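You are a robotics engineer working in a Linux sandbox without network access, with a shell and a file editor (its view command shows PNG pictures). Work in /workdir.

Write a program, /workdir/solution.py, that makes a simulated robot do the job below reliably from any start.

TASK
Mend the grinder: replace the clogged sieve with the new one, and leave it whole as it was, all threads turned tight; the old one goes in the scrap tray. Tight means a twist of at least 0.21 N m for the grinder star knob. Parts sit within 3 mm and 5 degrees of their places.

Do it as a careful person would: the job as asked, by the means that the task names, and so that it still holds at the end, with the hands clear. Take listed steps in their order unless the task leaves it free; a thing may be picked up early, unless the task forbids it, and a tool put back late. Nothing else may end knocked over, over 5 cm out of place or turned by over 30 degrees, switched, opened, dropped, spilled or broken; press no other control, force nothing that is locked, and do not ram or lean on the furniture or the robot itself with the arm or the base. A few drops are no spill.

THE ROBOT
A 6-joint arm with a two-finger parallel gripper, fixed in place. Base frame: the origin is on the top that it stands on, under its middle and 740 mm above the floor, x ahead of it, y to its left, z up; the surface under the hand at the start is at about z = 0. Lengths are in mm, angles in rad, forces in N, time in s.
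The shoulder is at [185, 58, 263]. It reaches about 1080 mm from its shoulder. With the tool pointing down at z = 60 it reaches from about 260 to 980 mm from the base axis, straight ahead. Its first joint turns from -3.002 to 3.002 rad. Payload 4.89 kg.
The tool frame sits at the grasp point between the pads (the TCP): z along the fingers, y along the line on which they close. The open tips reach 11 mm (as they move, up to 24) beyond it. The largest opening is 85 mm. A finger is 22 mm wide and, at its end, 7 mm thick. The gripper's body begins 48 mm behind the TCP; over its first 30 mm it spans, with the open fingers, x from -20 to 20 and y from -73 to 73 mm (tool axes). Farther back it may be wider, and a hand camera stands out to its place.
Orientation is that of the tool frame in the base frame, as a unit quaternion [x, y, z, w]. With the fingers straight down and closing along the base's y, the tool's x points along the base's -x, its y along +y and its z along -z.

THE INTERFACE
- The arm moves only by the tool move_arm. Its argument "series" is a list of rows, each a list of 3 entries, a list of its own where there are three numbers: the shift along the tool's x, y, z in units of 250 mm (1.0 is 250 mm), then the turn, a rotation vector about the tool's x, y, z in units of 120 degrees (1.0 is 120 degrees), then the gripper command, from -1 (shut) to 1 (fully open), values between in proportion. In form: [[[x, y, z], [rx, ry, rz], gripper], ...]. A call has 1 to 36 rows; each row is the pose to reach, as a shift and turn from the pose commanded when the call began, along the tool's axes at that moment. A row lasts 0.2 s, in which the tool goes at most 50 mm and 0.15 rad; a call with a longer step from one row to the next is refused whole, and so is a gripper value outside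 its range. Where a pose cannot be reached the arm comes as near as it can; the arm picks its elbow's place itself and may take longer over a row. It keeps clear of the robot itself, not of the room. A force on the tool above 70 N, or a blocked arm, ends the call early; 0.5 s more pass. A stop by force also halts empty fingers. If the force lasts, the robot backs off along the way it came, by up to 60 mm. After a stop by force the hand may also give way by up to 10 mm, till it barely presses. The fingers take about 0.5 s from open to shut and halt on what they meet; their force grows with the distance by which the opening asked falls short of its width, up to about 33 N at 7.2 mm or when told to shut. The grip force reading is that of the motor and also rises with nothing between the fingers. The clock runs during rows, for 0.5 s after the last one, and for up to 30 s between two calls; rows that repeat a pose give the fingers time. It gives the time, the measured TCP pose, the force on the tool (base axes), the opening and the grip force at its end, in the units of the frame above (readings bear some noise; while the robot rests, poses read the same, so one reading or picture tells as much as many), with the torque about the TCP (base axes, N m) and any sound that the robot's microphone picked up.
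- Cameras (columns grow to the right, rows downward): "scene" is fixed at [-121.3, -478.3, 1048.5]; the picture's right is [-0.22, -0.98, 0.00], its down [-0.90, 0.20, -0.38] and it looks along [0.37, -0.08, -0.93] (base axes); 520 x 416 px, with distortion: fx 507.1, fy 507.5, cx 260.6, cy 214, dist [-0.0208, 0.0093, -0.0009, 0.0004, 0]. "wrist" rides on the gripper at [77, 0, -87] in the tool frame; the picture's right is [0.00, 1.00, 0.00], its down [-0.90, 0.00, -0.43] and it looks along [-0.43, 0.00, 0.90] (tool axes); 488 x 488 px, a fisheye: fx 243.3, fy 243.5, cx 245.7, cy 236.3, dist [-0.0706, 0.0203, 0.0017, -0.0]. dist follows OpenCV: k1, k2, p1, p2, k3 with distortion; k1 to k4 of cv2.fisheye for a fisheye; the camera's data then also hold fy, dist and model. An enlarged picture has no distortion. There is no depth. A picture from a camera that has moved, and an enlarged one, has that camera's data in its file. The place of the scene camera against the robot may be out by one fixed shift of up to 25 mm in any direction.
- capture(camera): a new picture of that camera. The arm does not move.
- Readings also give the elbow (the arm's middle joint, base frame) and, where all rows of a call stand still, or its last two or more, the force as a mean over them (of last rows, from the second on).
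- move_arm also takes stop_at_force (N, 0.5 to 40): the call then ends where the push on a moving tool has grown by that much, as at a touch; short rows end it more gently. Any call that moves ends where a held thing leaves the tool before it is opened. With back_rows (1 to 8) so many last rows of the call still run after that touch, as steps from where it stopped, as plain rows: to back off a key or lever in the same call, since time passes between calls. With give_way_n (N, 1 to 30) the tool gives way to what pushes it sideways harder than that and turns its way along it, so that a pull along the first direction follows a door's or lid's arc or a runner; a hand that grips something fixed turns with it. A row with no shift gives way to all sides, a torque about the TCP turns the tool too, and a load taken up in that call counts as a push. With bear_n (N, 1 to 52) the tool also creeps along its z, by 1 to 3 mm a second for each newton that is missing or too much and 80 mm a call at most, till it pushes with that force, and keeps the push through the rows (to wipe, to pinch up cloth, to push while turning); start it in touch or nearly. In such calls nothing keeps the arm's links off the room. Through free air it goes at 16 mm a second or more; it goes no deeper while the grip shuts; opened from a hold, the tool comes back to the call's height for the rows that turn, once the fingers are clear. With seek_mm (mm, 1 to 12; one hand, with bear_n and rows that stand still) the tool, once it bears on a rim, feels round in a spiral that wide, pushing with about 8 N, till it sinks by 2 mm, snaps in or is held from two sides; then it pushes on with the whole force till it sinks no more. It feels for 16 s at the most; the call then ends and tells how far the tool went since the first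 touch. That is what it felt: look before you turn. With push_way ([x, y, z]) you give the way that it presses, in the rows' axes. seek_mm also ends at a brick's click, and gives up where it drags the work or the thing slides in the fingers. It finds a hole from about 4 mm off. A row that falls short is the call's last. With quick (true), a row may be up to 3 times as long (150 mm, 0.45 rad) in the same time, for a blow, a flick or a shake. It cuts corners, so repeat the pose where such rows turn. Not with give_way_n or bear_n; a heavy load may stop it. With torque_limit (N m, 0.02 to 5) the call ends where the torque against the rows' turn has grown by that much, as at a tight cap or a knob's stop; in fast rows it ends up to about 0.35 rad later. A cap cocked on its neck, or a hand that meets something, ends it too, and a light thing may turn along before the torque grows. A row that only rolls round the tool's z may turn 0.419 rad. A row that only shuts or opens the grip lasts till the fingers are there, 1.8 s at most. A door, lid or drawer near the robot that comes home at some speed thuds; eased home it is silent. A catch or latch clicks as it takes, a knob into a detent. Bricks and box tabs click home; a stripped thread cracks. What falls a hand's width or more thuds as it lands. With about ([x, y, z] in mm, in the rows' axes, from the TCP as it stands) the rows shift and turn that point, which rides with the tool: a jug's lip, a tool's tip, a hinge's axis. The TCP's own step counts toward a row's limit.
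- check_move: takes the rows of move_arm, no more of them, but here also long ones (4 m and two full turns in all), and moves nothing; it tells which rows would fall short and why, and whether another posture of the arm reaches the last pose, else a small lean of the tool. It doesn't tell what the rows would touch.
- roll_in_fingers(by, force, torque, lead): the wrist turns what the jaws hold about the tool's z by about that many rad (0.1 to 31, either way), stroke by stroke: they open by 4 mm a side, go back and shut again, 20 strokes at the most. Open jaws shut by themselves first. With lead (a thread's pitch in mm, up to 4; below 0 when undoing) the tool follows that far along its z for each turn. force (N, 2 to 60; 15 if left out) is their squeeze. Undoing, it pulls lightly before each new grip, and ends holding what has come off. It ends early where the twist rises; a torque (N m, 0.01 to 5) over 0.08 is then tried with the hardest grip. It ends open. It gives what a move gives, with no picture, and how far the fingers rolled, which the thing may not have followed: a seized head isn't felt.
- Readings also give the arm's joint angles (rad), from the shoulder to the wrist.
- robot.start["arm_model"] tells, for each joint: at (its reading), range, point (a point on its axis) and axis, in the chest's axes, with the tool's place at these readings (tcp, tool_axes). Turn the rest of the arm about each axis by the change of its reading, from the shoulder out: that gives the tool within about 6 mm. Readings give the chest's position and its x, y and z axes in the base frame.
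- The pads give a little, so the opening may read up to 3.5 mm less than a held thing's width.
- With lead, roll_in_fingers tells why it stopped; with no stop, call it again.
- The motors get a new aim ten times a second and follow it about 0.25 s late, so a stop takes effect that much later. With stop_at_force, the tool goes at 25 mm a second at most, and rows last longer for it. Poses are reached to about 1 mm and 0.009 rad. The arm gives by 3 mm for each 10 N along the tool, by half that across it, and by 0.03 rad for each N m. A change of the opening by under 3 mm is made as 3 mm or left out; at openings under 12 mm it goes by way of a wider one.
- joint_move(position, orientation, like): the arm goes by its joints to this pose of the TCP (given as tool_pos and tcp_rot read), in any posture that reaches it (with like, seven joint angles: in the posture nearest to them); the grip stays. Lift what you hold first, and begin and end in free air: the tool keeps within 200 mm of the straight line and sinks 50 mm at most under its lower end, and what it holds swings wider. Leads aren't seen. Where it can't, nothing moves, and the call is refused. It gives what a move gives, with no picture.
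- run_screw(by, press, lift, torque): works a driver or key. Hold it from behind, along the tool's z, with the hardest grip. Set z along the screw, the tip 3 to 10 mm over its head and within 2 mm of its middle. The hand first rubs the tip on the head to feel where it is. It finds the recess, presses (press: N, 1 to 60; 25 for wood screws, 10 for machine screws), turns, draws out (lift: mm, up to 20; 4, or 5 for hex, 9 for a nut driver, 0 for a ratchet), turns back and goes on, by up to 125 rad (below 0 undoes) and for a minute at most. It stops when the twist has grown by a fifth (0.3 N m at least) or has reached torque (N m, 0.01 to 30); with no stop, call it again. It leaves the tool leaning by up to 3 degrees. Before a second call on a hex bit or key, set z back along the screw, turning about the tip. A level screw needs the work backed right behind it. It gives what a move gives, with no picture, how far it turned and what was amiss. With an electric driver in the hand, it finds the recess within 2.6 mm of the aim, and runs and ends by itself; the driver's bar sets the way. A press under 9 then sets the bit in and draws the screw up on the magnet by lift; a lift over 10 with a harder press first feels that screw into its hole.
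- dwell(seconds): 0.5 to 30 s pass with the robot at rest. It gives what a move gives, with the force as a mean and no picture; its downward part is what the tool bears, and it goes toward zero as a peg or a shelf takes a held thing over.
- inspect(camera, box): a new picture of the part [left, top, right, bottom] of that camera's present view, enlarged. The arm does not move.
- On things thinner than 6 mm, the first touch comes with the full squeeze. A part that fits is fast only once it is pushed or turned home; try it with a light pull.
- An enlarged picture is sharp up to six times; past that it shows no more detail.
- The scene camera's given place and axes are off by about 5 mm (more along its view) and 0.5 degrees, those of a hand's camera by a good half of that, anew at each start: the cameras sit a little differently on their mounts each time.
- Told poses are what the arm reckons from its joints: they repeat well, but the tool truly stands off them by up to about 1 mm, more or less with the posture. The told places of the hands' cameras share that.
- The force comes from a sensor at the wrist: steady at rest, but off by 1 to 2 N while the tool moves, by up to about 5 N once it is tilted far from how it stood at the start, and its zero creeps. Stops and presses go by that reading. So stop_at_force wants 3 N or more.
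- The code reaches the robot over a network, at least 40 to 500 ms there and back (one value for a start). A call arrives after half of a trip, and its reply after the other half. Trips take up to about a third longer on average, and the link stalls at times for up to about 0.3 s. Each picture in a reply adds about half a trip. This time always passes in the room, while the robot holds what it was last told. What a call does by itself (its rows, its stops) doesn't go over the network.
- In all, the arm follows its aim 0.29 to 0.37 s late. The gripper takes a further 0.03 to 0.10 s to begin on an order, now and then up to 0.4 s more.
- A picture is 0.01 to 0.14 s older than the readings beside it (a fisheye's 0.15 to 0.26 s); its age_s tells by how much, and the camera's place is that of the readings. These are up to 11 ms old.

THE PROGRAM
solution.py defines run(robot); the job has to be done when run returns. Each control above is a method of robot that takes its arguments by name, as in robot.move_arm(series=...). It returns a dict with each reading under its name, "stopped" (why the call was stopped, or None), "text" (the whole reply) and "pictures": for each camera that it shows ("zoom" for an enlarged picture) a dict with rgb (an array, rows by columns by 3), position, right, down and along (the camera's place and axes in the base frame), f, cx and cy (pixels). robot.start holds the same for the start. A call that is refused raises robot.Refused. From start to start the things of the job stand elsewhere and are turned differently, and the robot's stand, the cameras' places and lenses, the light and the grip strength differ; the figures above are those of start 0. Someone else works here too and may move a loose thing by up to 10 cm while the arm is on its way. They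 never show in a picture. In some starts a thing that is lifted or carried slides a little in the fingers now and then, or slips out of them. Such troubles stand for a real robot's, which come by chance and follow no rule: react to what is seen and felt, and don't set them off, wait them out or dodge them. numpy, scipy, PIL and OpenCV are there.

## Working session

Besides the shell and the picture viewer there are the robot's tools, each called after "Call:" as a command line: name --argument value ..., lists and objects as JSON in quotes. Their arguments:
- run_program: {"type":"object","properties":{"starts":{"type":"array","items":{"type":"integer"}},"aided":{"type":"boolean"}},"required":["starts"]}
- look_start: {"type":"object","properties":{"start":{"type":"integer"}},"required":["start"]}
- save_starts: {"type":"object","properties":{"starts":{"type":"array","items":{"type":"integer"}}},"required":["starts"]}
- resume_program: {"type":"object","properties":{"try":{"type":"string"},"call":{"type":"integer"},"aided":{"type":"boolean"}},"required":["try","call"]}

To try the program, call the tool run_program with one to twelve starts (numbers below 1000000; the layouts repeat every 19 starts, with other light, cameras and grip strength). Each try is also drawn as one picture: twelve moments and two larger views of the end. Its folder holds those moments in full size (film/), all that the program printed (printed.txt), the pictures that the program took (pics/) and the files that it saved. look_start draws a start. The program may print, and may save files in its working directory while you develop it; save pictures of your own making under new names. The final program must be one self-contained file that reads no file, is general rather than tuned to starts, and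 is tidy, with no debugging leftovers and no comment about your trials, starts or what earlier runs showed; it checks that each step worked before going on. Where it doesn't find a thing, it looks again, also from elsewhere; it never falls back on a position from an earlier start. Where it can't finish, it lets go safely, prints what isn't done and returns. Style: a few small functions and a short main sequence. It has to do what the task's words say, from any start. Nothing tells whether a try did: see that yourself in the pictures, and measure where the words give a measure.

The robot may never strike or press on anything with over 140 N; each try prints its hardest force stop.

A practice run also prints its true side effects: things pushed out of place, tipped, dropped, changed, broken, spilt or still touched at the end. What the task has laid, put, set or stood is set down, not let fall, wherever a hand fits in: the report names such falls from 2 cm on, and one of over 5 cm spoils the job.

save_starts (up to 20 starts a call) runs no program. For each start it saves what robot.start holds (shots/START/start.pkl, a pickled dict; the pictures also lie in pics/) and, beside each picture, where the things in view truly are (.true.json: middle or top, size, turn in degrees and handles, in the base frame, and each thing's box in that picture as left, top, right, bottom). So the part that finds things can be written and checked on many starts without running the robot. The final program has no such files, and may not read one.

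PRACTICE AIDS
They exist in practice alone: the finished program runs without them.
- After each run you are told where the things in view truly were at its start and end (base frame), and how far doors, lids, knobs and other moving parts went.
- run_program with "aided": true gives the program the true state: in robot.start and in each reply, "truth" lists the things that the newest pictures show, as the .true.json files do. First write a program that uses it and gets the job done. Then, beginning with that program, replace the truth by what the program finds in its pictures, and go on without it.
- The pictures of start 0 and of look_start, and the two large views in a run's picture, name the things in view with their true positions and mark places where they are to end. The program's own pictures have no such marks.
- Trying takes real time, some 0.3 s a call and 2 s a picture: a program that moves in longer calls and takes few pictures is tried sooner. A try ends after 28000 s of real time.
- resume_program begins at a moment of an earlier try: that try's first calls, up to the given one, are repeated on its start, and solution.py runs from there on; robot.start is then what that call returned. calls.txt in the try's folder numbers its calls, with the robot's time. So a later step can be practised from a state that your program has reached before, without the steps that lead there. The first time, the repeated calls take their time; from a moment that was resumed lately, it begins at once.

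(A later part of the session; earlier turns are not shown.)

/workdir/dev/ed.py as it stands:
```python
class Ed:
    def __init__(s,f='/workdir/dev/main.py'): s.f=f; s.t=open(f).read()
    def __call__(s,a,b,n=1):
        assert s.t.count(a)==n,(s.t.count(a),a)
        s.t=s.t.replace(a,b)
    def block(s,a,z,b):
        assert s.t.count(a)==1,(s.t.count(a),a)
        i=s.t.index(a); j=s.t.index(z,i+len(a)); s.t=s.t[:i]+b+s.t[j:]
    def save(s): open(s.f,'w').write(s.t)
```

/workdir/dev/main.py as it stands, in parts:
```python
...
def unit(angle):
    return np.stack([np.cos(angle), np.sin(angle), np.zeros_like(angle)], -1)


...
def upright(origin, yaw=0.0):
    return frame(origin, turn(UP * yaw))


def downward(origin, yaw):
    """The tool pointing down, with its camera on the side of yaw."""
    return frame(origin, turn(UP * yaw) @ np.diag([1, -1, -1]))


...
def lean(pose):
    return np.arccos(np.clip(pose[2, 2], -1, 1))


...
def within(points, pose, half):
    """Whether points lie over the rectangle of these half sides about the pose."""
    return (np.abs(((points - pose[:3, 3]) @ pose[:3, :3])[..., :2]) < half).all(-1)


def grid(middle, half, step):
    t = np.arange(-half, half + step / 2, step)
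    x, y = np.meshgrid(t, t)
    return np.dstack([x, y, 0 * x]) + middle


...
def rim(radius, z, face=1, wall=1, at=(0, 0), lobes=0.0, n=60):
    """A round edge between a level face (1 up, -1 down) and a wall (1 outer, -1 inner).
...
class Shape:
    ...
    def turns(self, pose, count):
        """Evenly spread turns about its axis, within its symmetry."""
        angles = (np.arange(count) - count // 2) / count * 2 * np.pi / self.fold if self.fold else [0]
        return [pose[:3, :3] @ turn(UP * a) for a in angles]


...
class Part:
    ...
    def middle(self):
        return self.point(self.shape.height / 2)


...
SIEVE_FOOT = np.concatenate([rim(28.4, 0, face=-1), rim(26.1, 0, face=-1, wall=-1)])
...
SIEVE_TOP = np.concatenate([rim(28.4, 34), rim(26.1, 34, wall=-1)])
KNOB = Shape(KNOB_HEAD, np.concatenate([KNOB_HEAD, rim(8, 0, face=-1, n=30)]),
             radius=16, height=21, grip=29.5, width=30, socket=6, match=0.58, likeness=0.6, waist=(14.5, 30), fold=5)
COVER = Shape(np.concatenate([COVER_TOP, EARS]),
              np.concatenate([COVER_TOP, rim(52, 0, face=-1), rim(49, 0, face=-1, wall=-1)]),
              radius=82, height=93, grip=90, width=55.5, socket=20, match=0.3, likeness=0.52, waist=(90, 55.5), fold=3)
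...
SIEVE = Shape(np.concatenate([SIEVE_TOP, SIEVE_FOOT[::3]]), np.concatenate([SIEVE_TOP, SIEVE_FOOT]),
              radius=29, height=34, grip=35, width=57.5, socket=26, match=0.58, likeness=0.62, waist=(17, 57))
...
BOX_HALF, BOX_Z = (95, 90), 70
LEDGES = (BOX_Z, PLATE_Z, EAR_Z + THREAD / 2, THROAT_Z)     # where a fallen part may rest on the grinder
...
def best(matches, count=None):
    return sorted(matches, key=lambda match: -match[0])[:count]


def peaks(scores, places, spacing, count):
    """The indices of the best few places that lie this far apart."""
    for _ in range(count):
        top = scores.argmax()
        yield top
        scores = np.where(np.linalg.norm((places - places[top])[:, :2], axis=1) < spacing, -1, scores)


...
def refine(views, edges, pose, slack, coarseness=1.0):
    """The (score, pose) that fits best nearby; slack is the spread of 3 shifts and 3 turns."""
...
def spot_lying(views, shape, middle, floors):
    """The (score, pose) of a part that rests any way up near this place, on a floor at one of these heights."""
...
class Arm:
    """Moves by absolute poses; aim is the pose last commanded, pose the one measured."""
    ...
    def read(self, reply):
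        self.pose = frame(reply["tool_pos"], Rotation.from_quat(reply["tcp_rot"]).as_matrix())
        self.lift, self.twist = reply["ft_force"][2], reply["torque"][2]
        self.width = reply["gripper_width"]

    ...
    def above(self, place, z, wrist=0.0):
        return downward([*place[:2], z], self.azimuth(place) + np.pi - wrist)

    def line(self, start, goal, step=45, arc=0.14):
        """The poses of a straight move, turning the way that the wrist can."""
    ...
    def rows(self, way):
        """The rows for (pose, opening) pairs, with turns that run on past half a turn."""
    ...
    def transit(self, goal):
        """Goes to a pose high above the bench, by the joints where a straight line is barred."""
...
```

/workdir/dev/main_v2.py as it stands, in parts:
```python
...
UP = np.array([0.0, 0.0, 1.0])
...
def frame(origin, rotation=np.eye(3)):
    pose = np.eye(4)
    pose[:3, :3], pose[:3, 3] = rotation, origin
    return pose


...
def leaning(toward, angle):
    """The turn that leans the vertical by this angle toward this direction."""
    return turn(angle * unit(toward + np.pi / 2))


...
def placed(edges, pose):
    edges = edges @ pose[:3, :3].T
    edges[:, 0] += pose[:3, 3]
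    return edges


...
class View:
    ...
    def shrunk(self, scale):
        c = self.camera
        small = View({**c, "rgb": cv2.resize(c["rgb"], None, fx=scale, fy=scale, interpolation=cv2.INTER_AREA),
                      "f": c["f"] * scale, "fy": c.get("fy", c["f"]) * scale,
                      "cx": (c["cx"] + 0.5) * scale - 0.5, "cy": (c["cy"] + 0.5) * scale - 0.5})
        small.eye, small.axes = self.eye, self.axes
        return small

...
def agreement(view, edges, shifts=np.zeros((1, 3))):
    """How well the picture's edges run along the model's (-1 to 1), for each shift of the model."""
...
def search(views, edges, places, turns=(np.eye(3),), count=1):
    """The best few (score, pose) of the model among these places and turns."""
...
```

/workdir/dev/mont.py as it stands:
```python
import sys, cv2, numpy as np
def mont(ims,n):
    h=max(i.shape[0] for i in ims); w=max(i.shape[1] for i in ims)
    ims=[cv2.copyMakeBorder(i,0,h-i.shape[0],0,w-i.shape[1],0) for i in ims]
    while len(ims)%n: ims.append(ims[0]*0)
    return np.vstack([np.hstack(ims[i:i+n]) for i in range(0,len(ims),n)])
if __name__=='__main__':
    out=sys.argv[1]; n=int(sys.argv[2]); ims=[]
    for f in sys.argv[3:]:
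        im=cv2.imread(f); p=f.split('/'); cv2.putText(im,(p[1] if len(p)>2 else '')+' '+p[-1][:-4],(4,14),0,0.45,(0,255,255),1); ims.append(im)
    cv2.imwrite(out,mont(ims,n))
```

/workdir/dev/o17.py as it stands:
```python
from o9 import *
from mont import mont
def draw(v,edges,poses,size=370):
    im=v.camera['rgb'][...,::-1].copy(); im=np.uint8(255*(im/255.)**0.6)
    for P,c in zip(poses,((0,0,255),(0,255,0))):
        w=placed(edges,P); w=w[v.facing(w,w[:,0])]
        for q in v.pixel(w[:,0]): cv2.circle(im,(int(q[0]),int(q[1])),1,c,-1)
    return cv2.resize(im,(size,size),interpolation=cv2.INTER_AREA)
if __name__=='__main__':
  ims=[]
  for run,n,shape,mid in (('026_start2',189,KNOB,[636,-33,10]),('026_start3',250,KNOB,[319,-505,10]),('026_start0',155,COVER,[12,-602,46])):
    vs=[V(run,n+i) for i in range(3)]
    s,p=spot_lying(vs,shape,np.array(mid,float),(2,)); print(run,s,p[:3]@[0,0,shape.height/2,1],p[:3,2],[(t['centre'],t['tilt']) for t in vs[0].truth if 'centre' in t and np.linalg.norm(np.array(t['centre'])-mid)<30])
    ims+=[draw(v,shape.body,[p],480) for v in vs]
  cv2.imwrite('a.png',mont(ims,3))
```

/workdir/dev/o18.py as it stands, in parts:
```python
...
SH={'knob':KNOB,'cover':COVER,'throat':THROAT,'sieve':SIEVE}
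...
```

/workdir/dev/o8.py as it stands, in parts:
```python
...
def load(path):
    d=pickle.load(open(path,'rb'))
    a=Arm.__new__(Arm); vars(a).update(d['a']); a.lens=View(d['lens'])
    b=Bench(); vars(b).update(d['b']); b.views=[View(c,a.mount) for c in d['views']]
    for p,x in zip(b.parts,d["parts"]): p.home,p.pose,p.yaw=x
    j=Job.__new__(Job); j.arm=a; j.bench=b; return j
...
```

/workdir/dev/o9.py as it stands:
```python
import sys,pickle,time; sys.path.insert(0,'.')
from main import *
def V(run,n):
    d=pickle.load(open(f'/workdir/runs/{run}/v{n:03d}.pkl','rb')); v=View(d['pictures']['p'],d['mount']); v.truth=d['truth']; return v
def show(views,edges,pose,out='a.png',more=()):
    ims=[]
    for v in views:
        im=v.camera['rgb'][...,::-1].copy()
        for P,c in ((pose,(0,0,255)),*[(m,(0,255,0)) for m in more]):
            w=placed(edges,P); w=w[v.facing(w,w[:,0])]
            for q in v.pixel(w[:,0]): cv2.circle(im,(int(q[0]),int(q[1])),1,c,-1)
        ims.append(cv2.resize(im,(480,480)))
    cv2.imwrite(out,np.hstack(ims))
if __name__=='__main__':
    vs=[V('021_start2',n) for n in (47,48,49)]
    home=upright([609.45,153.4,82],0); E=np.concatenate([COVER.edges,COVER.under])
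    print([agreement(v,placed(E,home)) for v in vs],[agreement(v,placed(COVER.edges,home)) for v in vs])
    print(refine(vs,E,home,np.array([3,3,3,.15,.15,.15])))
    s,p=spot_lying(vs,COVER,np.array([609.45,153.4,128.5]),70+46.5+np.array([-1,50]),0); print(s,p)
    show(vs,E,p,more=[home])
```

View /workdir/dev/a.png

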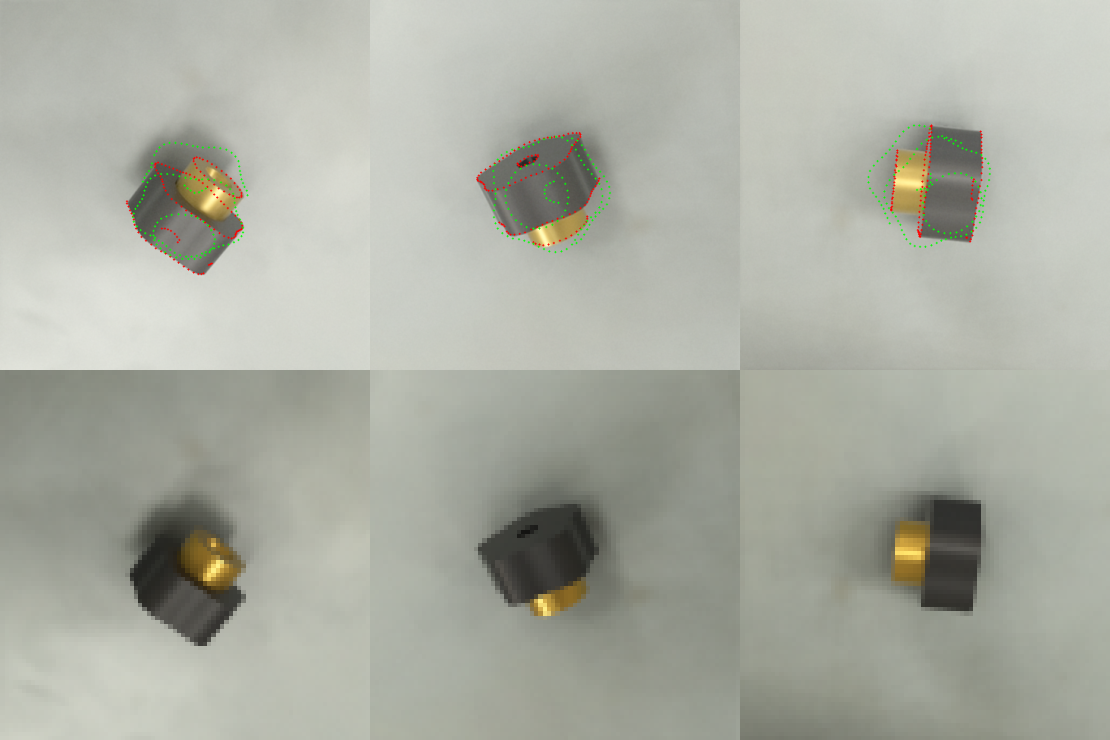

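```bash
cd /workdir/dev && python3 - <<'E'
from ed import Ed
e=Ed()
e("np.linalg.norm((places - places[top])[:, :2], axis=1) < spacing","np.linalg.norm(places - places[top], axis=1) < spacing")
e("for i in peaks(scores.max(0), places, 15, count)]","for i in peaks(scores.max(0), places[:, :2], 15, count)]")
e("peaks(change, places, 2 * size, count)","peaks(change, places[:, :2], 2 * size, count)")
e("grid([*middle[:2], z], 8 * step, step) for z in floors","grid([*middle[:2], z], 11 * step, step) for z in floors")
e('''    fits = [refine(coarse, edges, pose, slack, step) for _, pose in best(guesses, 16)]
    for count, fine in ((16, step / 2), (6, step / 4), (3, 1), (2, 1)):''','''    varied = peaks(np.array([score for score, _ in guesses]), np.array(tilts)[..., 2], 0.4, 30)
    fits = [refine(coarse, edges, guesses[i][1], slack, step) for i in varied]
    for count, fine in ((30, step / 2), (8, step / 4), (3, 1), (2, 1)):''')
e.save()
E
cat > o20.py <<'E'
import os; os.environ['OMP_NUM_THREADS']='1'; os.environ['OPENBLAS_NUM_THREADS']='1'
from o18 import *
import multiprocessing as mp,collections
cv2.setNumThreads(1)
def one(c):
    sh=SH[c['k']]; G=upright([*c['G'][:2],0],np.radians(c['G'][2])); mid=np.array(c['mid'])
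    vs=[V(c['run'],n) for n in c['ns']]; t=time.process_time()
    s,p=spot_lying(vs,sh,mid,LEDGES if within(mid,G,BOX_HALF) else (2,))
    return s,p,time.process_time()-t
if __name__=='__main__':
    C=pickle.load(open('cases.pkl','rb')); pos=sys.argv[1]=='+'; per=int(sys.argv[2]); n=collections.Counter(); D=[]
    for c in sorted(C,key=lambda c:c['old']*(1 if pos else -1)):
        if (c['d']<SH[c['k']].radius+12)!=pos or (len(sys.argv)>4 and c['k'] not in sys.argv[4]): continue
        if not pos and c['d']<SH[c['k']].radius*2+40: continue
        key=(c['run'],str(c['true']) if pos else c['k']); n[key]+=1
        if n[key]<=per: D.append(c)
    D=D[:int(sys.argv[3])]
    with mp.Pool(2) as P: R=P.map(one,D,1)
    good=collections.defaultdict(list)
    for c,(s,p,t) in zip(D,R):
        sh=SH[c['k']]; m=p[:3]@[0,0,sh.height/2,1]; l=np.degrees(lean(p))
        if not pos: good[c['k']].append('%.2f/%d/%d%s'%(s,l,m[2],'*'*(len(c['ns'])<3))); continue
        err=np.linalg.norm(m-c['true'][0]); dl=abs(l-c['true'][1]); dl=min(dl,abs(180-l-c['true'][1])) if sh is SIEVE else dl
        if err<(22 if sh is COVER else 5) and dl<10: good[c['k']].append('%.2f'%s)
        else: print('BAD',c['run'],c['ns'][0],c['k'],int(c['d']),c['true'],c['old'],'->',round(s,2),int(err),int(l))
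    for k in good: print(k,*sorted(good[k]))
    print('time',np.mean([r[2] for r in R]),max(r[2] for r in R))
E
time python3 o20.py + 2 70
```

```text
BAD 026_start3 48 throat 22 ([133.0, -515.0, 96.0], 0) 0.21 -> 0.2 66 76
BAD 023_start1 103 cover 71 ([262.0, -548.0, -694.0], 0) 0.29 -> 0.33 726 110
BAD 026_start11 367 knob 3 ([16.0, -738.0, 15.0], 90) 0.31 -> 0.55 7 89
BAD 024_start17 95 sieve 40 ([456.0, -330.0, 29.0], 90) 0.32 -> 0.4 104 95
BAD 021_start13 47 knob 8 ([286.0, -638.0, 81.0], 0) 0.33 -> 0.4 78 93
BAD 026_start14 70 sieve 3 ([709.0, -430.0, 33.0], 90) 0.36 -> 0.34 30 81
BAD 026_start0 54 throat 22 ([65.0, -808.0, 29.0], 90) 0.45 -> 0.44 5 93
BAD 026_start0 57 throat 36 ([65.0, -808.0, 29.0], 90) 0.64 -> 0.36 2 101
BAD 026_start14 85 sieve 0 ([709.0, -430.0, 33.0], 90) 0.69 -> 0.31 31 80
BAD 026_start2 69 sieve 19 ([785.0, 153.0, 29.0], 90) 0.69 -> 0.38 43 89
BAD 023_start1 67 sieve 8 ([609.0, -253.0, 99.0], 0) 0.7 -> 0.63 5 175
knob 0.53 0.59 0.62 0.63 0.67 0.68 0.68 0.68 0.68 0.68 0.69 0.69 0.70 0.70 0.70 0.70 0.70 0.70 0.70 0.71 0.72 0.72 0.72 0.72 0.73 0.73 0.74 0.75 0.76 0.76 0.77 0.77 0.77 0.77 0.86 0.86 0.88
cover 0.38 0.47 0.50 0.58 0.61 0.61 0.62 0.62 0.63 0.65 0.67 0.69
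sieve 0.72 0.78 0.91
throat 0.53 0.55 0.56 0.71 0.73 0.77 0.77
time 11.46630329854286 24.600225361
real	6m55.067s
user	13m22.355s
sys	0m3.789s
```

```bash
cd /workdir/dev && cat > o21.py <<'E'
from o17 import *
import main_v2
ims=[]
for run,n,shape,middle in (('026_start14',85,SIEVE,[709,-430,21]),('026_start2',69,SIEVE,[770,150,17])):
    C=[c for c in pickle.load(open('cases.pkl','rb')) if c['run']==run and c['ns'][0]==n][0]; middle=np.array(C['mid'])
    views=[V(run,i) for i in C['ns']]; floors=(2,)
    s,T=main_v2.spot_lying(views,shape,middle,floors)
    print('true',s,[agreement(v,placed(shape.body,T)) for v in views],T[:3,2])
    step, centred = 1.2 + shape.radius / 14, frame(-UP * shape.height / 2)
    edges = placed(shape.body, centred); Tc=T@np.linalg.inv(centred)
    coarse = [view.shrunk(2 / step * np.linalg.norm(middle - view.eye) / view.camera["f"]) for view in views]
    print(coarse[0].tone.shape,'coarse true',[agreement(v,placed(edges[::4],Tc)) for v in coarse])
    places = np.array([grid([*middle[:2], z], 11 * step, step) for z in floors])
    tilts = [leaning(2.4 * i, np.arccos(1 - i / 125)) for i in range(251)]
    guesses = [search(coarse, edges[::4], places - UP * (edges[:, 0] @ tilt[2]).min(), [tilt])[0] for tilt in tilts]
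    for i,(s,p) in enumerate(best(guesses)):
        a=np.degrees(np.arccos(abs(p[:3,2]@T[:3,2])))
        if i<4 or a<12: print(i,round(s,2),np.round(p[:3,3]-Tc[:3,3],1),int(a),int(np.degrees(lean(p))))
    ims+=[draw(v,edges,[Tc,best(guesses)[0][1]]) for v in views]
cv2.imwrite('a.png',mont(ims,3))
E
python3 o21.py
```

```text
true 0.6943180625364608 [array([0.68755173]), array([0.71911342]), array([0.67628904])] [-0.71588078  0.69821945 -0.0020731 ]
(88, 88, 3) coarse true [array([0.41524066]), array([0.60652747]), array([0.46075828])]
0 0.57 [-5.9  4.   0.4] 16 73
1 0.56 [-5.9  4.   0.5] 17 107
2 0.54 [-2.6  4.  -7.4] 73 16
3 0.51 [ 4.   0.7 -5.3] 69 21
12 0.49 [ 0.7 -2.6 -3.1] 4 89
21 0.48 [ 0.7  0.7 -1.3] 10 97
54 0.44 [-9.1  0.7 -1.5] 10 83
58 0.43 [-18.9  17.1  -0.9] 9 99
61 0.42 [-18.9  23.6  -1.1] 8 81
70 0.41 [-2.6  0.7 -2.9] 5 91
true 0.6964387581797498 [array([0.69361]), array([0.71398389]), array([0.68172238])] [ 0.99995218 -0.00928561  0.00306907]
(88, 88, 3) coarse true [array([0.4587099]), array([0.59579262]), array([0.58390312])]
0 0.54 [43.4 -6.6  1.6] 4 90
1 0.49 [40.1 -3.4  1.7] 5 89
2 0.48 [ 0.9 -0.1  3.2] 9 83
3 0.45 [40.1 -3.4  3.2] 10 96
4 0.45 [40.1 -0.1  3.6] 9 98
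5 0.45 [40.1  9.7  3.6] 9 81
```

View /workdir/dev/a.png

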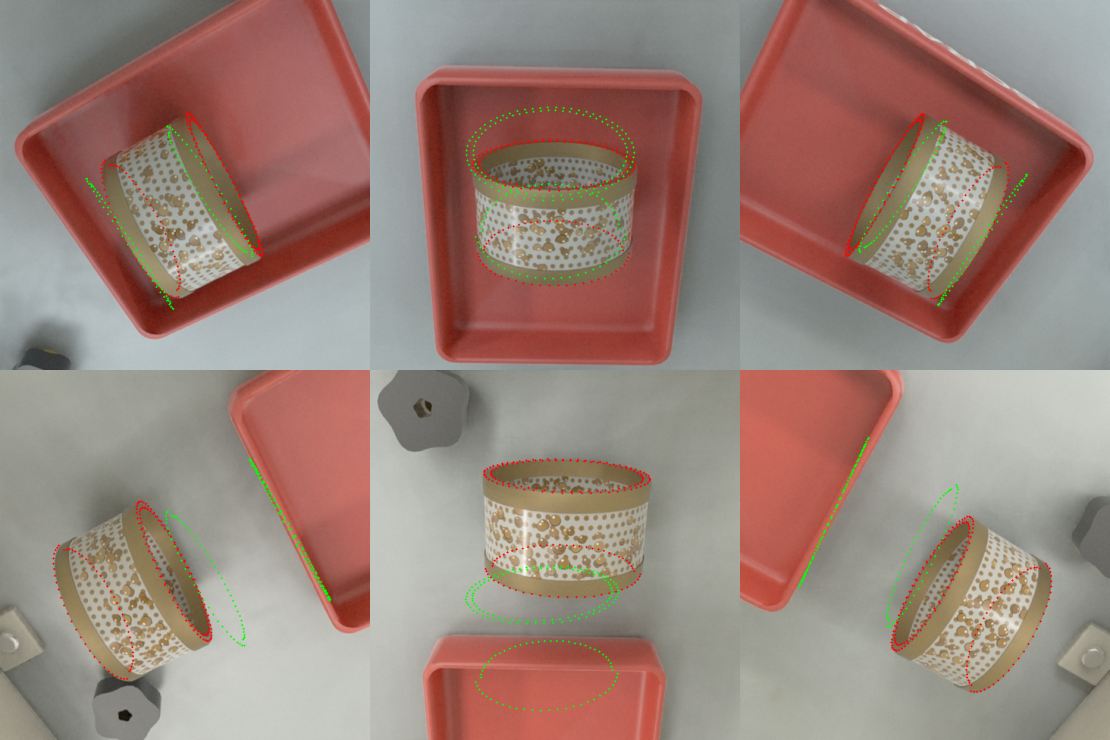

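```bash
cd /workdir/dev && python3 - <<'E'
from ed import Ed
e=Ed()
e('''and a wall (1 outer, -1 inner).
''','''and a wall (1 outer, -1 inner, 0 hidden).
''')
e("rim(2.9, 21, wall=-1,","rim(2.9, 21, wall=0,")
e("rim(25.4, 93, wall=-1)","rim(25.4, 93, wall=0)")
e("rim(6.9, 28, wall=-1,","rim(6.9, 28, wall=0,")
e("rim(26.1, 34, wall=-1)","rim(26.1, 34, wall=0)")
e("rim(49, 0, face=-1, wall=-1)","rim(49, 0, face=-1, wall=0)")
e("SIEVE_FOOT = np.concatenate([rim(28.4, 0, face=-1), rim(26.1, 0, face=-1, wall=-1)])\n","")
e("SIEVE = Shape(np.concatenate([SIEVE_TOP, SIEVE_FOOT[::3]]), np.concatenate([SIEVE_TOP, SIEVE_FOOT]),",
"""SIEVE = Shape(np.concatenate([SIEVE_TOP, rim(28.4, 0, face=-1, n=20), rim(26.1, 0, face=-1, wall=-1, n=20)]),
              np.concatenate([SIEVE_TOP, placed(SIEVE_TOP, downward(UP * 34, 0))]),""")
e.block("    guesses = [search(coarse","    score, pose = best(fits)[0]",'''    scores, poses = map(np.array, zip(*[match for tilt in tilts for match in search(
        coarse, edges[::4], places - UP * (edges[:, 0] @ tilt[2]).min(), [tilt], 2)]))
    varied = peaks(scores, np.hstack([poses[:, :3, 2], poses[:, :3, 3] / shape.radius]), 0.4, 36)
    slack = np.array([3, 3, 3, 0.15, 0.15, 0.15])
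    fits = [refine(coarse, edges, poses[i], slack, step) for i in varied]
    for count, fine in ((36, step / 2), (10, step / 4), (3, 1), (2, 1)):
        cube = np.array([grid(UP * z * fine, 2 * fine, fine) for z in range(-2, 3)])
        fits = [search(views, edges[::2], cube + pose[:3, 3], shape.turns(pose, 12 if shape is KNOB else 1))[0]
                for _, pose in best(fits, count)]
        fits = [refine(views, edges, pose, slack, max(fine, 1)) for _, pose in fits]
        score, pose = best(fits)[0]
        fits.append((score, pose @ downward(UP * (2 * shape.waist[0] - shape.height), 0)))
''')
e('''    score, pose = best(fits)[0]
    return score, pose @ centred''','''    return score, pose @ centred''')
e.save()
E
time python3 o20.py + 2 70
```

```text
BAD 026_start3 48 throat 22 ([133.0, -515.0, 96.0], 0) 0.21 -> 0.27 79 73
BAD 026_start3 262 knob 24 ([319.0, -505.0, 15.0], 90) 0.21 -> 0.3 2 151
BAD 026_start3 271 knob 5 ([319.0, -505.0, 15.0], 90) 0.24 -> 0.27 28 89
BAD 023_start1 103 cover 71 ([262.0, -548.0, -694.0], 0) 0.29 -> 0.42 732 110
BAD 024_start17 95 sieve 40 ([456.0, -330.0, 29.0], 90) 0.32 -> 0.44 85 94
BAD 021_start13 47 knob 8 ([286.0, -638.0, 81.0], 0) 0.33 -> 0.41 77 93
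BAD 021_start2 47 cover 13 ([611.0, 167.0, 128.0], 0) 0.34 -> 0.45 21 12
BAD 026_start0 176 cover 15 ([12.0, -602.0, 46.0], 180) 0.44 -> 0.52 19 166
BAD 026_start0 54 throat 22 ([65.0, -808.0, 29.0], 90) 0.45 -> 0.44 5 93
BAD 026_start0 57 throat 36 ([65.0, -808.0, 29.0], 90) 0.64 -> 0.3 3 102
cover 0.55 0.68 0.70 0.71 0.74 0.74 0.76 0.78 0.81 0.81
knob 0.59 0.62 0.63 0.68 0.68 0.70 0.70 0.71 0.71 0.72 0.72 0.72 0.72 0.72 0.72 0.73 0.73 0.73 0.73 0.73 0.73 0.73 0.73 0.74 0.74 0.76 0.76 0.77 0.77 0.77 0.77 0.80 0.81 0.86 0.86 0.88
sieve 0.77 0.78 0.82 0.83 0.84 0.86 0.91
throat 0.63 0.67 0.67 0.77 0.77 0.81 0.83
time 13.16102325304286 25.730253552999997
real	7m55.850s
user	15m20.873s
sys	0m3.931s
```

```bash
cd /workdir/dev && cat > o22.py <<'E'
from o17 import *
import o20
CS=pickle.load(open('cases.pkl','rb')); ims=[]
for a in sys.argv[1:]:
    run,n=a.split(':'); c=[c for c in CS if c['run']==run and c['ns'][0]==int(n)][0]
    s,p,t=o20.one(c); print(a,s); sh=o20.SH[c['k']]
    ims+=[draw(V(run,i),sh.body,[p],400) for i in (c['ns']*2)[:3]]
cv2.imwrite('a.png',mont(ims,3))
E
python3 o22.py 026_start0:54 026_start3:271; time python3 o20.py - 2 50
```

```text
026_start0:54 0.44152040020779015
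026_start3:271 0.266636541667849
throat 0.53/168/82 0.70/172/79 0.76/172/105 0.76/172/105 0.78/178/107 0.79/172/105 0.81/171/23
knob 0.36/107/80 0.36/95/16 0.40/80/-5 0.41/100/12 0.41/81/12 0.42/98/18 0.43/106/0* 0.47/86/-12 0.48/82/21 0.49/77/15 0.50/77/11 0.51/73/11 0.51/79/16 0.53/75/14 0.55/97/84 0.57/88/9 0.60/99/7* 0.65/76/11* 0.67/73/19* 0.68/80/11*
sieve 0.44/80/40 0.48/95/23 0.49/103/47 0.53/174/79 0.58/14/79 0.58/15/78 0.60/166/79 0.60/167/80 0.61/14/81 0.62/107/25* 0.63/162/78 0.63/166/79 0.66/169/81 0.66/73/22*
cover 0.44/122/34 0.44/140/18 0.46/130/32 0.46/153/19 0.47/131/13 0.57/2/-60 0.61/82/66* 0.62/0/-45 0.67/1/-39
time 14.64446965488 24.039674117999994
real	6m13.052s
user	12m3.493s
sys	0m11.331s
```

View /workdir/dev/a.png

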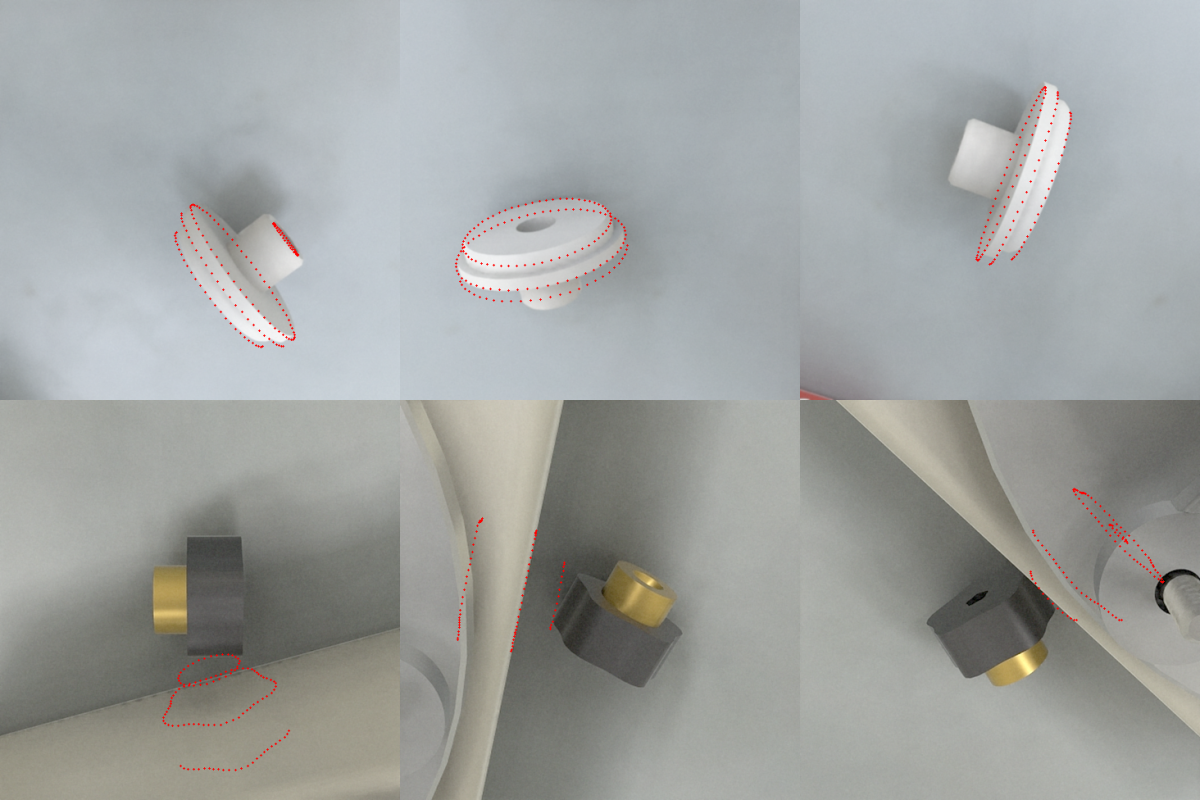

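```bash
cd /workdir/runs && awk '/> tip/{f=1} f' 026_start8/log.txt | grep -v "view \|! \(take\|stand\)" | sed 's/  */ /g' | cut -c1-210 | awk 'NR<5 || !/check/' | head -30; tail -3 026_start8/calls.txt
cd ../dev; cat > x3.py <<'E'
def run(robot):
    arm=Arm(robot); arm.transit(arm.above(np.array([500.,-300,0]),330))
    print(robot.start['arm_model']['range'] if 'range' in robot.start['arm_model'] else '')
    for z in (30,150):
      print('z',z)
      for az in range(-130,41,10) if 0 else (-130,-120,-115,-110,-105,-100,-95,-90,-80,-60,0,30):
        s=''
        for r in range(250,1051,50):
            p=arm.pivot*[1,1,0]+r*unit(np.radians(az)); g=arm.above(p,z)
            a0=np.arctan2(-300,440); via=[arm.above(arm.pivot*[1,1,0]+max(r if t==1 else 600,0)*unit(a0+(np.radians(az)-a0)*t),330 if r<950 else 200) for t in (0.3,0.6,1)]
            way=[pose for a,b in zip([arm.aim,*via,g],[*via,g]) for pose in arm.line(a,b,200,1.0)]
            t=robot.check_move(series=arm.rows((q,85) for q in way))['text']
            import re
            m=re.search(r'fall short: row ([\d, ]+)',t); last=m and str(len(way)) in m[1].replace(',',' ').split()
            s+='.' if not last else ('o' if 'another posture' in t else 'X')
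        print('%5d'%az,s)
E
cat main.py x3.py > ../solution.py
```

```text
 544.4 > tip star knob 1@<176.7 -399.4 25.3 y40.9 l128.9>
 544.4 > toppled_grip star knob 1@<176.7 -399.4 25.3 y40.9 l128.9>
 544.4 = toppled_grip -> [<185.7 -406.2 32.2 y-37.3 l0.0> 30]
 544.4 > righting_place star knob 1@<176.7 -399.4 25.3 y40.9 l128.9>
 544.4 = righting_place -> [[142.973, -410.634, 0.0] 0.95]
 564.9 #231 move p[185.5, -406.1, 92.9] F[-0.9, -1.1, 0.3] T0.00 w42.2 
 566.4 #232 move {'stop_at_force': 8} p[185.5, -406.2, 92.9] F[-0.6, -1.1, 0.4] T0.00 w42.2 
 566.4 settle 0 miss [0.2, -0.1, -0.7]
 570.0 #233 move {'stop_at_force': 6} p[185.2, -406.5, 32.5] F[-1.2, -1.0, 0.3] T0.00 w42.2 
 570.0 > grip star knob 1@<176.7 -399.4 25.3 y40.9 l128.9>
 572.1 #234 move p[185.2, -406.5, 32.4] F[-0.8, -1.4, 0.4] T-0.01 w31.2 
 574.5 #235 move {'stop_at_force': 20} p[185.3, -406.8, 62.6] F[-1.3, -0.9, 0.1] T-0.01 w31.2 
 576.0 #236 move {'stop_at_force': 20} p[185.3, -406.8, 62.6] F[-1.1, -1.1, -0.1] T-0.01 w31.2 
 576.0 > carry star knob 1@<176.7 -399.4 25.3 y40.9 l128.9> <134.8 -421.9 50.8 y54.2 l0.0> 41
 585.3 #239 move {'stop_at_force': 4} p[134.3, -423.2, 24.5] F[0.2, -2.0, 0.2] T0.16 w31.2 stopped in row 2: the force on the tool changed by as much a 
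 585.3 > let_go 
 586.9 #240 move p[134.3, -423.2, 24.5] F[0.2, -1.5, -1.3] T0.14 w39.5 
 592.2 #242 move {'stop_at_force': 20} p[109.3, -457.7, 108.7] F[-1.2, -0.8, -0.1] T0.00 w39.5 
 592.2 > locate star knob 1@<140.0 -414.4 2.0 y150.8 l0.0>
 592.2 > hunt star knob 1@<140.0 -414.4 2.0 y150.8 l0.0>
 592.2 > survey 
 596.3 #244 move p[109.1, -457.7, 234.9] F[-1.0, -1.1, -0.1] T0.00 w85.1 
 618.0 = spot_changes [v21 v22 v23] -> [[192.973, -412.634, 10.5] [162.973, -400.634, 10.5] [189.973, -379.634, 10.5] [189.973, -445.634, 10.5] [228.973, -415.634, 10.5]] (0s)
 618.0 > scrutinize star knob 1@<140.0 -414.4 2.0 y150.8 l0.0> [162.973, -400.634, 10.5]
 648.5 = spot_lying [v45 v46 v47] -> [0.88 <166.1 -392.1 7.4 y21.3 l51.2>] (6s)
 648.5 = scrutinize -> [0.88 <166.1 -392.1 7.4 y21.3 l51.2>]
 648.5 > tip star knob 1@<166.1 -392.1 7.4 y21.3 l51.2>
 648.5 > toppled_grip star knob 1@<166.1 -392.1 7.4 y21.3 l51.2>
 648.5 = toppled_grip -> [<168.0 -403.2 32.4 y-80.3 l0.0> 30]
 648.5 > righting_place star knob 1@<166.1 -392.1 7.4 y21.3 l51.2>
299 710.4 s move_arm
300 712.0 s move_arm
301 713.2 s move_arm
```

Call:
run_program --starts '[16,5,14]' --aided true

```text
start 16: the program ran to its end; ended at 24 s after 412 calls; force stops 0; side effects: none; picture: runs/027_start16/film.png
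truly, at the start (base frame, mm): new sieve middle [398.0, -606.0, 17.0], turned 155.0 degrees; feed throat middle [203.0, -560.0, 124.0], turned -90.0 degrees; grinder cover middle [218.0, -560.0, 128.0], turned -90.0 degrees; grinder star knob middle [273.0, -560.0, 101.0], turned -90.0 degrees; grinder star knob middle [168.0, -499.0, 101.0], turned -90.0 degrees; grinder star knob middle [168.0, -621.0, 101.0], turned -90.0 degrees; scrap tray top [198.0, -820.0, 4.0], turned -90.0 degrees; leaflet middle [365.0, -243.0, 133.0], turned -75.0 degrees; scrap tray middle [198.0, -820.0, 14.0], turned -90.0 degrees
truly, at the end (base frame, mm): new sieve middle [398.0, -606.0, 17.0], turned 155.0 degrees; feed throat middle [203.0, -560.0, 124.0], turned -90.0 degrees; grinder cover middle [218.0, -560.0, 128.0], turned -90.0 degrees; grinder star knob middle [273.0, -560.0, 101.0], turned -90.0 degrees; grinder star knob middle [168.0, -499.0, 101.0], turned -90.0 degrees; grinder star knob middle [168.0, -621.0, 101.0], turned -90.0 degrees; scrap tray top [198.0, -820.0, 4.0], turned -90.0 degrees; leaflet middle [365.0, -243.0, 133.0], turned -75.0 degrees
[[-2.96706, 2.96706], [-1.65806, 1.95477], [0.0, 0.0], [0.03491, 2.86234], [-1.15192, 4.76475], [-2.96706, 2.96706], [-3.05433, 3.05433]]
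z 30
 -130 XXXXXXXXXXooooXXX
 -120 XXXXXXXXXXooooXXX
 -115 XXXXXXXXXXooooXXX
 -110 XXXXXXXXXooo..XXX
 -105 XXXXXXXXooo...XXX
 -100 XXXXXXXoo.....XXX
  -95 XXXXXoo.......XXX
  -90 XXXX..........XXX
  -80 X.............XXX
  -60 X.............XXX
    0 X.............XXX
   30 X.............XXX
z 150
 -130 XXXXXXXXXXXXooXXX
 -120 XXXXXXXXXXXXooXXX
 -115 XXXXXXXXXXXoooXXX
 -110 XXXXXXXXXXXo.oXXX
 -105 oXXXXXXXXXo..oXXX
 -100 oXXXXXXXo....oXXX
  -95 oXXXo.X......oXXX
  -90 .XXX.........oXXX
  -80 .............oXXX
  -60 .............oXXX
    0 .............oXXX
   30 .............oXXX

start 5: the program ran to its end; ended at 107 s after 412 calls; force stops 0; side effects: none; picture: runs/027_start5/film.png
truly, at the start (base frame, mm): new sieve middle [292.0, -298.0, 17.0], turned -119.0 degrees; feed throat middle [253.0, -610.0, 124.0], turned -90.0 degrees; grinder cover middle [268.0, -610.0, 128.0], turned -90.0 degrees; grinder star knob middle [323.0, -610.0, 101.0], turned -90.0 degrees; grinder star knob middle [218.0, -549.0, 101.0], turned -90.0 degrees; grinder star knob middle [218.0, -671.0, 101.0], turned -90.0 degrees; scrap tray top [248.0, -870.0, 4.0], turned -90.0 degrees; leaflet middle [513.0, -439.0, 133.0], turned -90.0 degrees
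truly, at the end (base frame, mm): new sieve middle [292.0, -298.0, 17.0], turned -119.0 degrees; feed throat middle [253.0, -610.0, 124.0], turned -90.0 degrees; grinder cover middle [268.0, -610.0, 128.0], turned -90.0 degrees; grinder star knob middle [323.0, -610.0, 101.0], turned -90.0 degrees; grinder star knob middle [218.0, -549.0, 101.0], turned -90.0 degrees; grinder star knob middle [218.0, -671.0, 101.0], turned -90.0 degrees; scrap tray top [248.0, -870.0, 4.0], turned -90.0 degrees; leaflet middle [513.0, -439.0, 133.0], turned -90.0 degrees
[[-2.96706, 2.96706], [-1.65806, 1.95477], [0.0, 0.0], [0.03491, 2.86234], [-1.15192, 4.76475], [-2.96706, 2.96706], [-3.05433, 3.05433]]
z 30
 -130 XXXXXXXXXXooooXXX
 -120 XXXXXXXXXXooooXXX
 -115 XXXXXXXXXXooooXXX
 -110 XXXXXXXXXooo..XXX
 -105 XXXXXXXXooo...XXX
 -100 XXXXXXXoo.....XXX
  -95 XXXXXoo.......XXX
  -90 XXXX..........XXX
  -80 X.............XXX
  -60 X.............XXX
    0 X.............XXX
   30 X.............XXX
z 150
 -130 XXXXXXXXXXXXooXXX
 -120 XXXXXXXXXXXXooXXX
 -115 XXXXXXXXXXXoooXXX
 -110 XXXXXXXXXXXo.oXXX
 -105 oXXXXXXXXXo..oXXX
 -100 oXXXXXXXo....oXXX
  -95 oXXXo.X......oXXX
  -90 .XXX.........oXXX
  -80 .............oXXX
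  -60 .............oXXX
    0 .............oXXX
   30 .............oXXX

start 14: the program ran to its end; ended at 193 s after 412 calls; force stops 0; side effects: none; picture: runs/027_start14/film.png
truly, at the start (base frame, mm): new sieve middle [506.0, -494.0, 17.0], turned 96.0 degrees; feed throat middle [540.0, -252.0, 124.0], turned -45.0 degrees; grinder cover middle [550.0, -242.0, 128.0], turned -45.0 degrees; grinder star knob middle [589.0, -203.0, 101.0], turned -45.0 degrees; grinder star knob middle [472.0, -234.0, 101.0], turned -45.0 degrees; grinder star knob middle [558.0, -320.0, 101.0], turned -45.0 degrees; scrap tray top [720.0, -440.0, 4.0], turned -45.0 degrees; leaflet middle [512.0, 117.0, 133.0], turned -39.0 degrees
truly, at the end (base frame, mm): new sieve middle [506.0, -494.0, 17.0], turned 96.0 degrees; feed throat middle [540.0, -252.0, 124.0], turned -45.0 degrees; grinder cover middle [550.0, -242.0, 128.0], turned -45.0 degrees; grinder star knob middle [589.0, -203.0, 101.0], turned -45.0 degrees; grinder star knob middle [472.0, -234.0, 101.0], turned -45.0 degrees; grinder star knob middle [558.0, -320.0, 101.0], turned -45.0 degrees; scrap tray top [720.0, -440.0, 4.0], turned -45.0 degrees; scrap tray middle [720.0, -440.0, 14.0], turned -45.0 degrees
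[[-2.96706, 2.96706], [-1.65806, 1.95477], [0.0, 0.0], [0.03491, 2.86234], [-1.15192, 4.76475], [-2.96706, 2.96706], [-3.05433, 3.05433]]
z 30
 -130 XXXXXXXXXXooooXXX
 -120 XXXXXXXXXXooooXXX
 -115 XXXXXXXXXXooooXXX
 -110 XXXXXXXXXooo..XXX
 -105 XXXXXXXXooo...XXX
 -100 XXXXXXXoo.....XXX
  -95 XXXXXoo.......XXX
  -90 XXXX..........XXX
  -80 X.............XXX
  -60 X.............XXX
    0 X.............XXX
   30 X.............XXX
z 150
 -130 XXXXXXXXXXXXooXXX
 -120 XXXXXXXXXXXXooXXX
 -115 XXXXXXXXXXXoooXXX
 -110 XXXXXXXXXXXo.oXXX
 -105 oXXXXXXXXXo..oXXX
 -100 oXXXXXXXo....oXXX
  -95 oXXXo.X......oXXX
  -90 .XXX.........oXXX
  -80 .............oXXX
  -60 .............oXXX
    0 .............oXXX
   30 .............oXXX
```

```bash
cd /workdir/runs && python3 - <<'E'
import re,glob,numpy as np
n=0
for f in sorted(glob.glob('016_*/log.txt')+glob.glob('02[1-6]_*/log.txt')):
    L=open(f).read().split('\n'); n+=1; last={}; out=[]; dirty=set(); tr=[]
    for i,l in enumerate(L):
        m=re.search(r'> grip  (.*?)@',l)
        if m: dirty.add(m[1]); g=m[1]
        if 'not in the fingers' in l and '! pick' in l: dirty.discard(g)
        m=re.search(r'> release  (.*?)@<(\S+) (\S+) (\S+)',l)
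        if m: dirty.discard(m[1]); last[m[1]]=np.array([float(x) for x in m.groups()[1:]])
        m=re.search(r'> (?:pick|stand_up)  (.*?)@<(\S+) (\S+) (\S+)',l) or re.search(r'> examine  (new sieve)@<(\S+) (\S+) (-?\d\.\d)',l)
        if m:
            p=np.array([float(x) for x in m.groups()[1:]])
            if m[1] in last and m[1] not in dirty and np.hypot(*(p-last[m[1]])[:2])>25 and p[2]<10: out.append((m[1],last[m[1]][:2].astype(int).tolist(),(p-last[m[1]])[:2].astype(int).tolist()))
            last[m[1]]=p
    slips=[l.split()[0] for l in L if 'held thing left' in l and ' move ' in l]
    if out or slips: print(f[:-8],out,'slips',len(slips))
print(n)
E
awk '/> tip/{n++} n>=2' 026_start8/log.txt | grep -v "view \|! \(take\|stand\)" | sed 's/  */ /g' | cut -c1-210 | awk '!/check/' | sed -n '3,24p'
```

```text
 648.5 = toppled_grip -> [<168.0 -403.2 32.4 y-80.3 l0.0> 30]
 648.5 > righting_place star knob 1@<166.1 -392.1 7.4 y21.3 l51.2>
 648.5 = righting_place -> [[132.973, -380.634, 0.0] 0.91]
 670.6 #278 move p[167.7, -402.7, 92.1] F[-1.3, -0.9, 0.5] T-0.01 w41.4 
 672.0 #279 move {'stop_at_force': 8} p[167.7, -402.7, 92.1] F[-1.3, -0.9, 0.4] T-0.01 w41.4 
 674.8 settle 2 miss [-0.3, 0.3, -0.6]
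 678.4 #282 move {'stop_at_force': 6} p[168.1, -403.9, 32.8] F[-0.7, -1.0, 0.5] T0.00 w41.4 
 678.4 > grip star knob 1@<166.1 -392.1 7.4 y21.3 l51.2>
 680.0 #283 move p[168.1, -403.9, 32.8] F[-1.1, -0.8, 0.7] T0.01 w31.2 
 682.4 #284 move {'stop_at_force': 20} p[168.0, -403.6, 62.5] F[-0.8, -0.7, -0.4] T0.00 w31.2 
 683.8 #285 move {'stop_at_force': 20} p[168.0, -403.5, 62.4] F[-1.1, -0.7, -0.1] T0.00 w31.2 
 683.8 > carry star knob 1@<166.1 -392.1 7.4 y21.3 l51.2> <125.3 -390.4 45.3 y52.0 l0.0> 41
 693.6 #288 move {'stop_at_force': 4} p[124.8, -390.3, 25.8] F[0.1, -1.6, -1.2] T0.12 w30.8 stopped in row 1: the force on the tool changed by as much a 
 693.6 > let_go 
 695.2 #289 move p[124.8, -390.4, 26.0] F[0.1, -1.6, -0.8] T0.12 w38.8 
 698.9 #291 move {'stop_at_force': 20} p[100.6, -421.0, 78.6] F[-0.2, -1.2, -0.7] T0.03 w38.8 
 698.9 ! tip Mishap: a pose is out of reach
 698.9 > recover 
 698.9 > let_go 
 700.5 #292 move p[100.7, -421.0, 78.5] F[-0.3, -1.3, -0.9] T0.03 w46.7 
 701.8 #293 move {'stop_at_force': 20} p[100.7, -421.0, 78.5] F[-0.2, -1.0, -0.9] T0.01 w46.7 
 701.8 ! recover Mishap: a pose is out of reachTraceback (most recent call last):
  File "<stdin>", line 8, in <module>
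NameError: name 'g' is not defined
```

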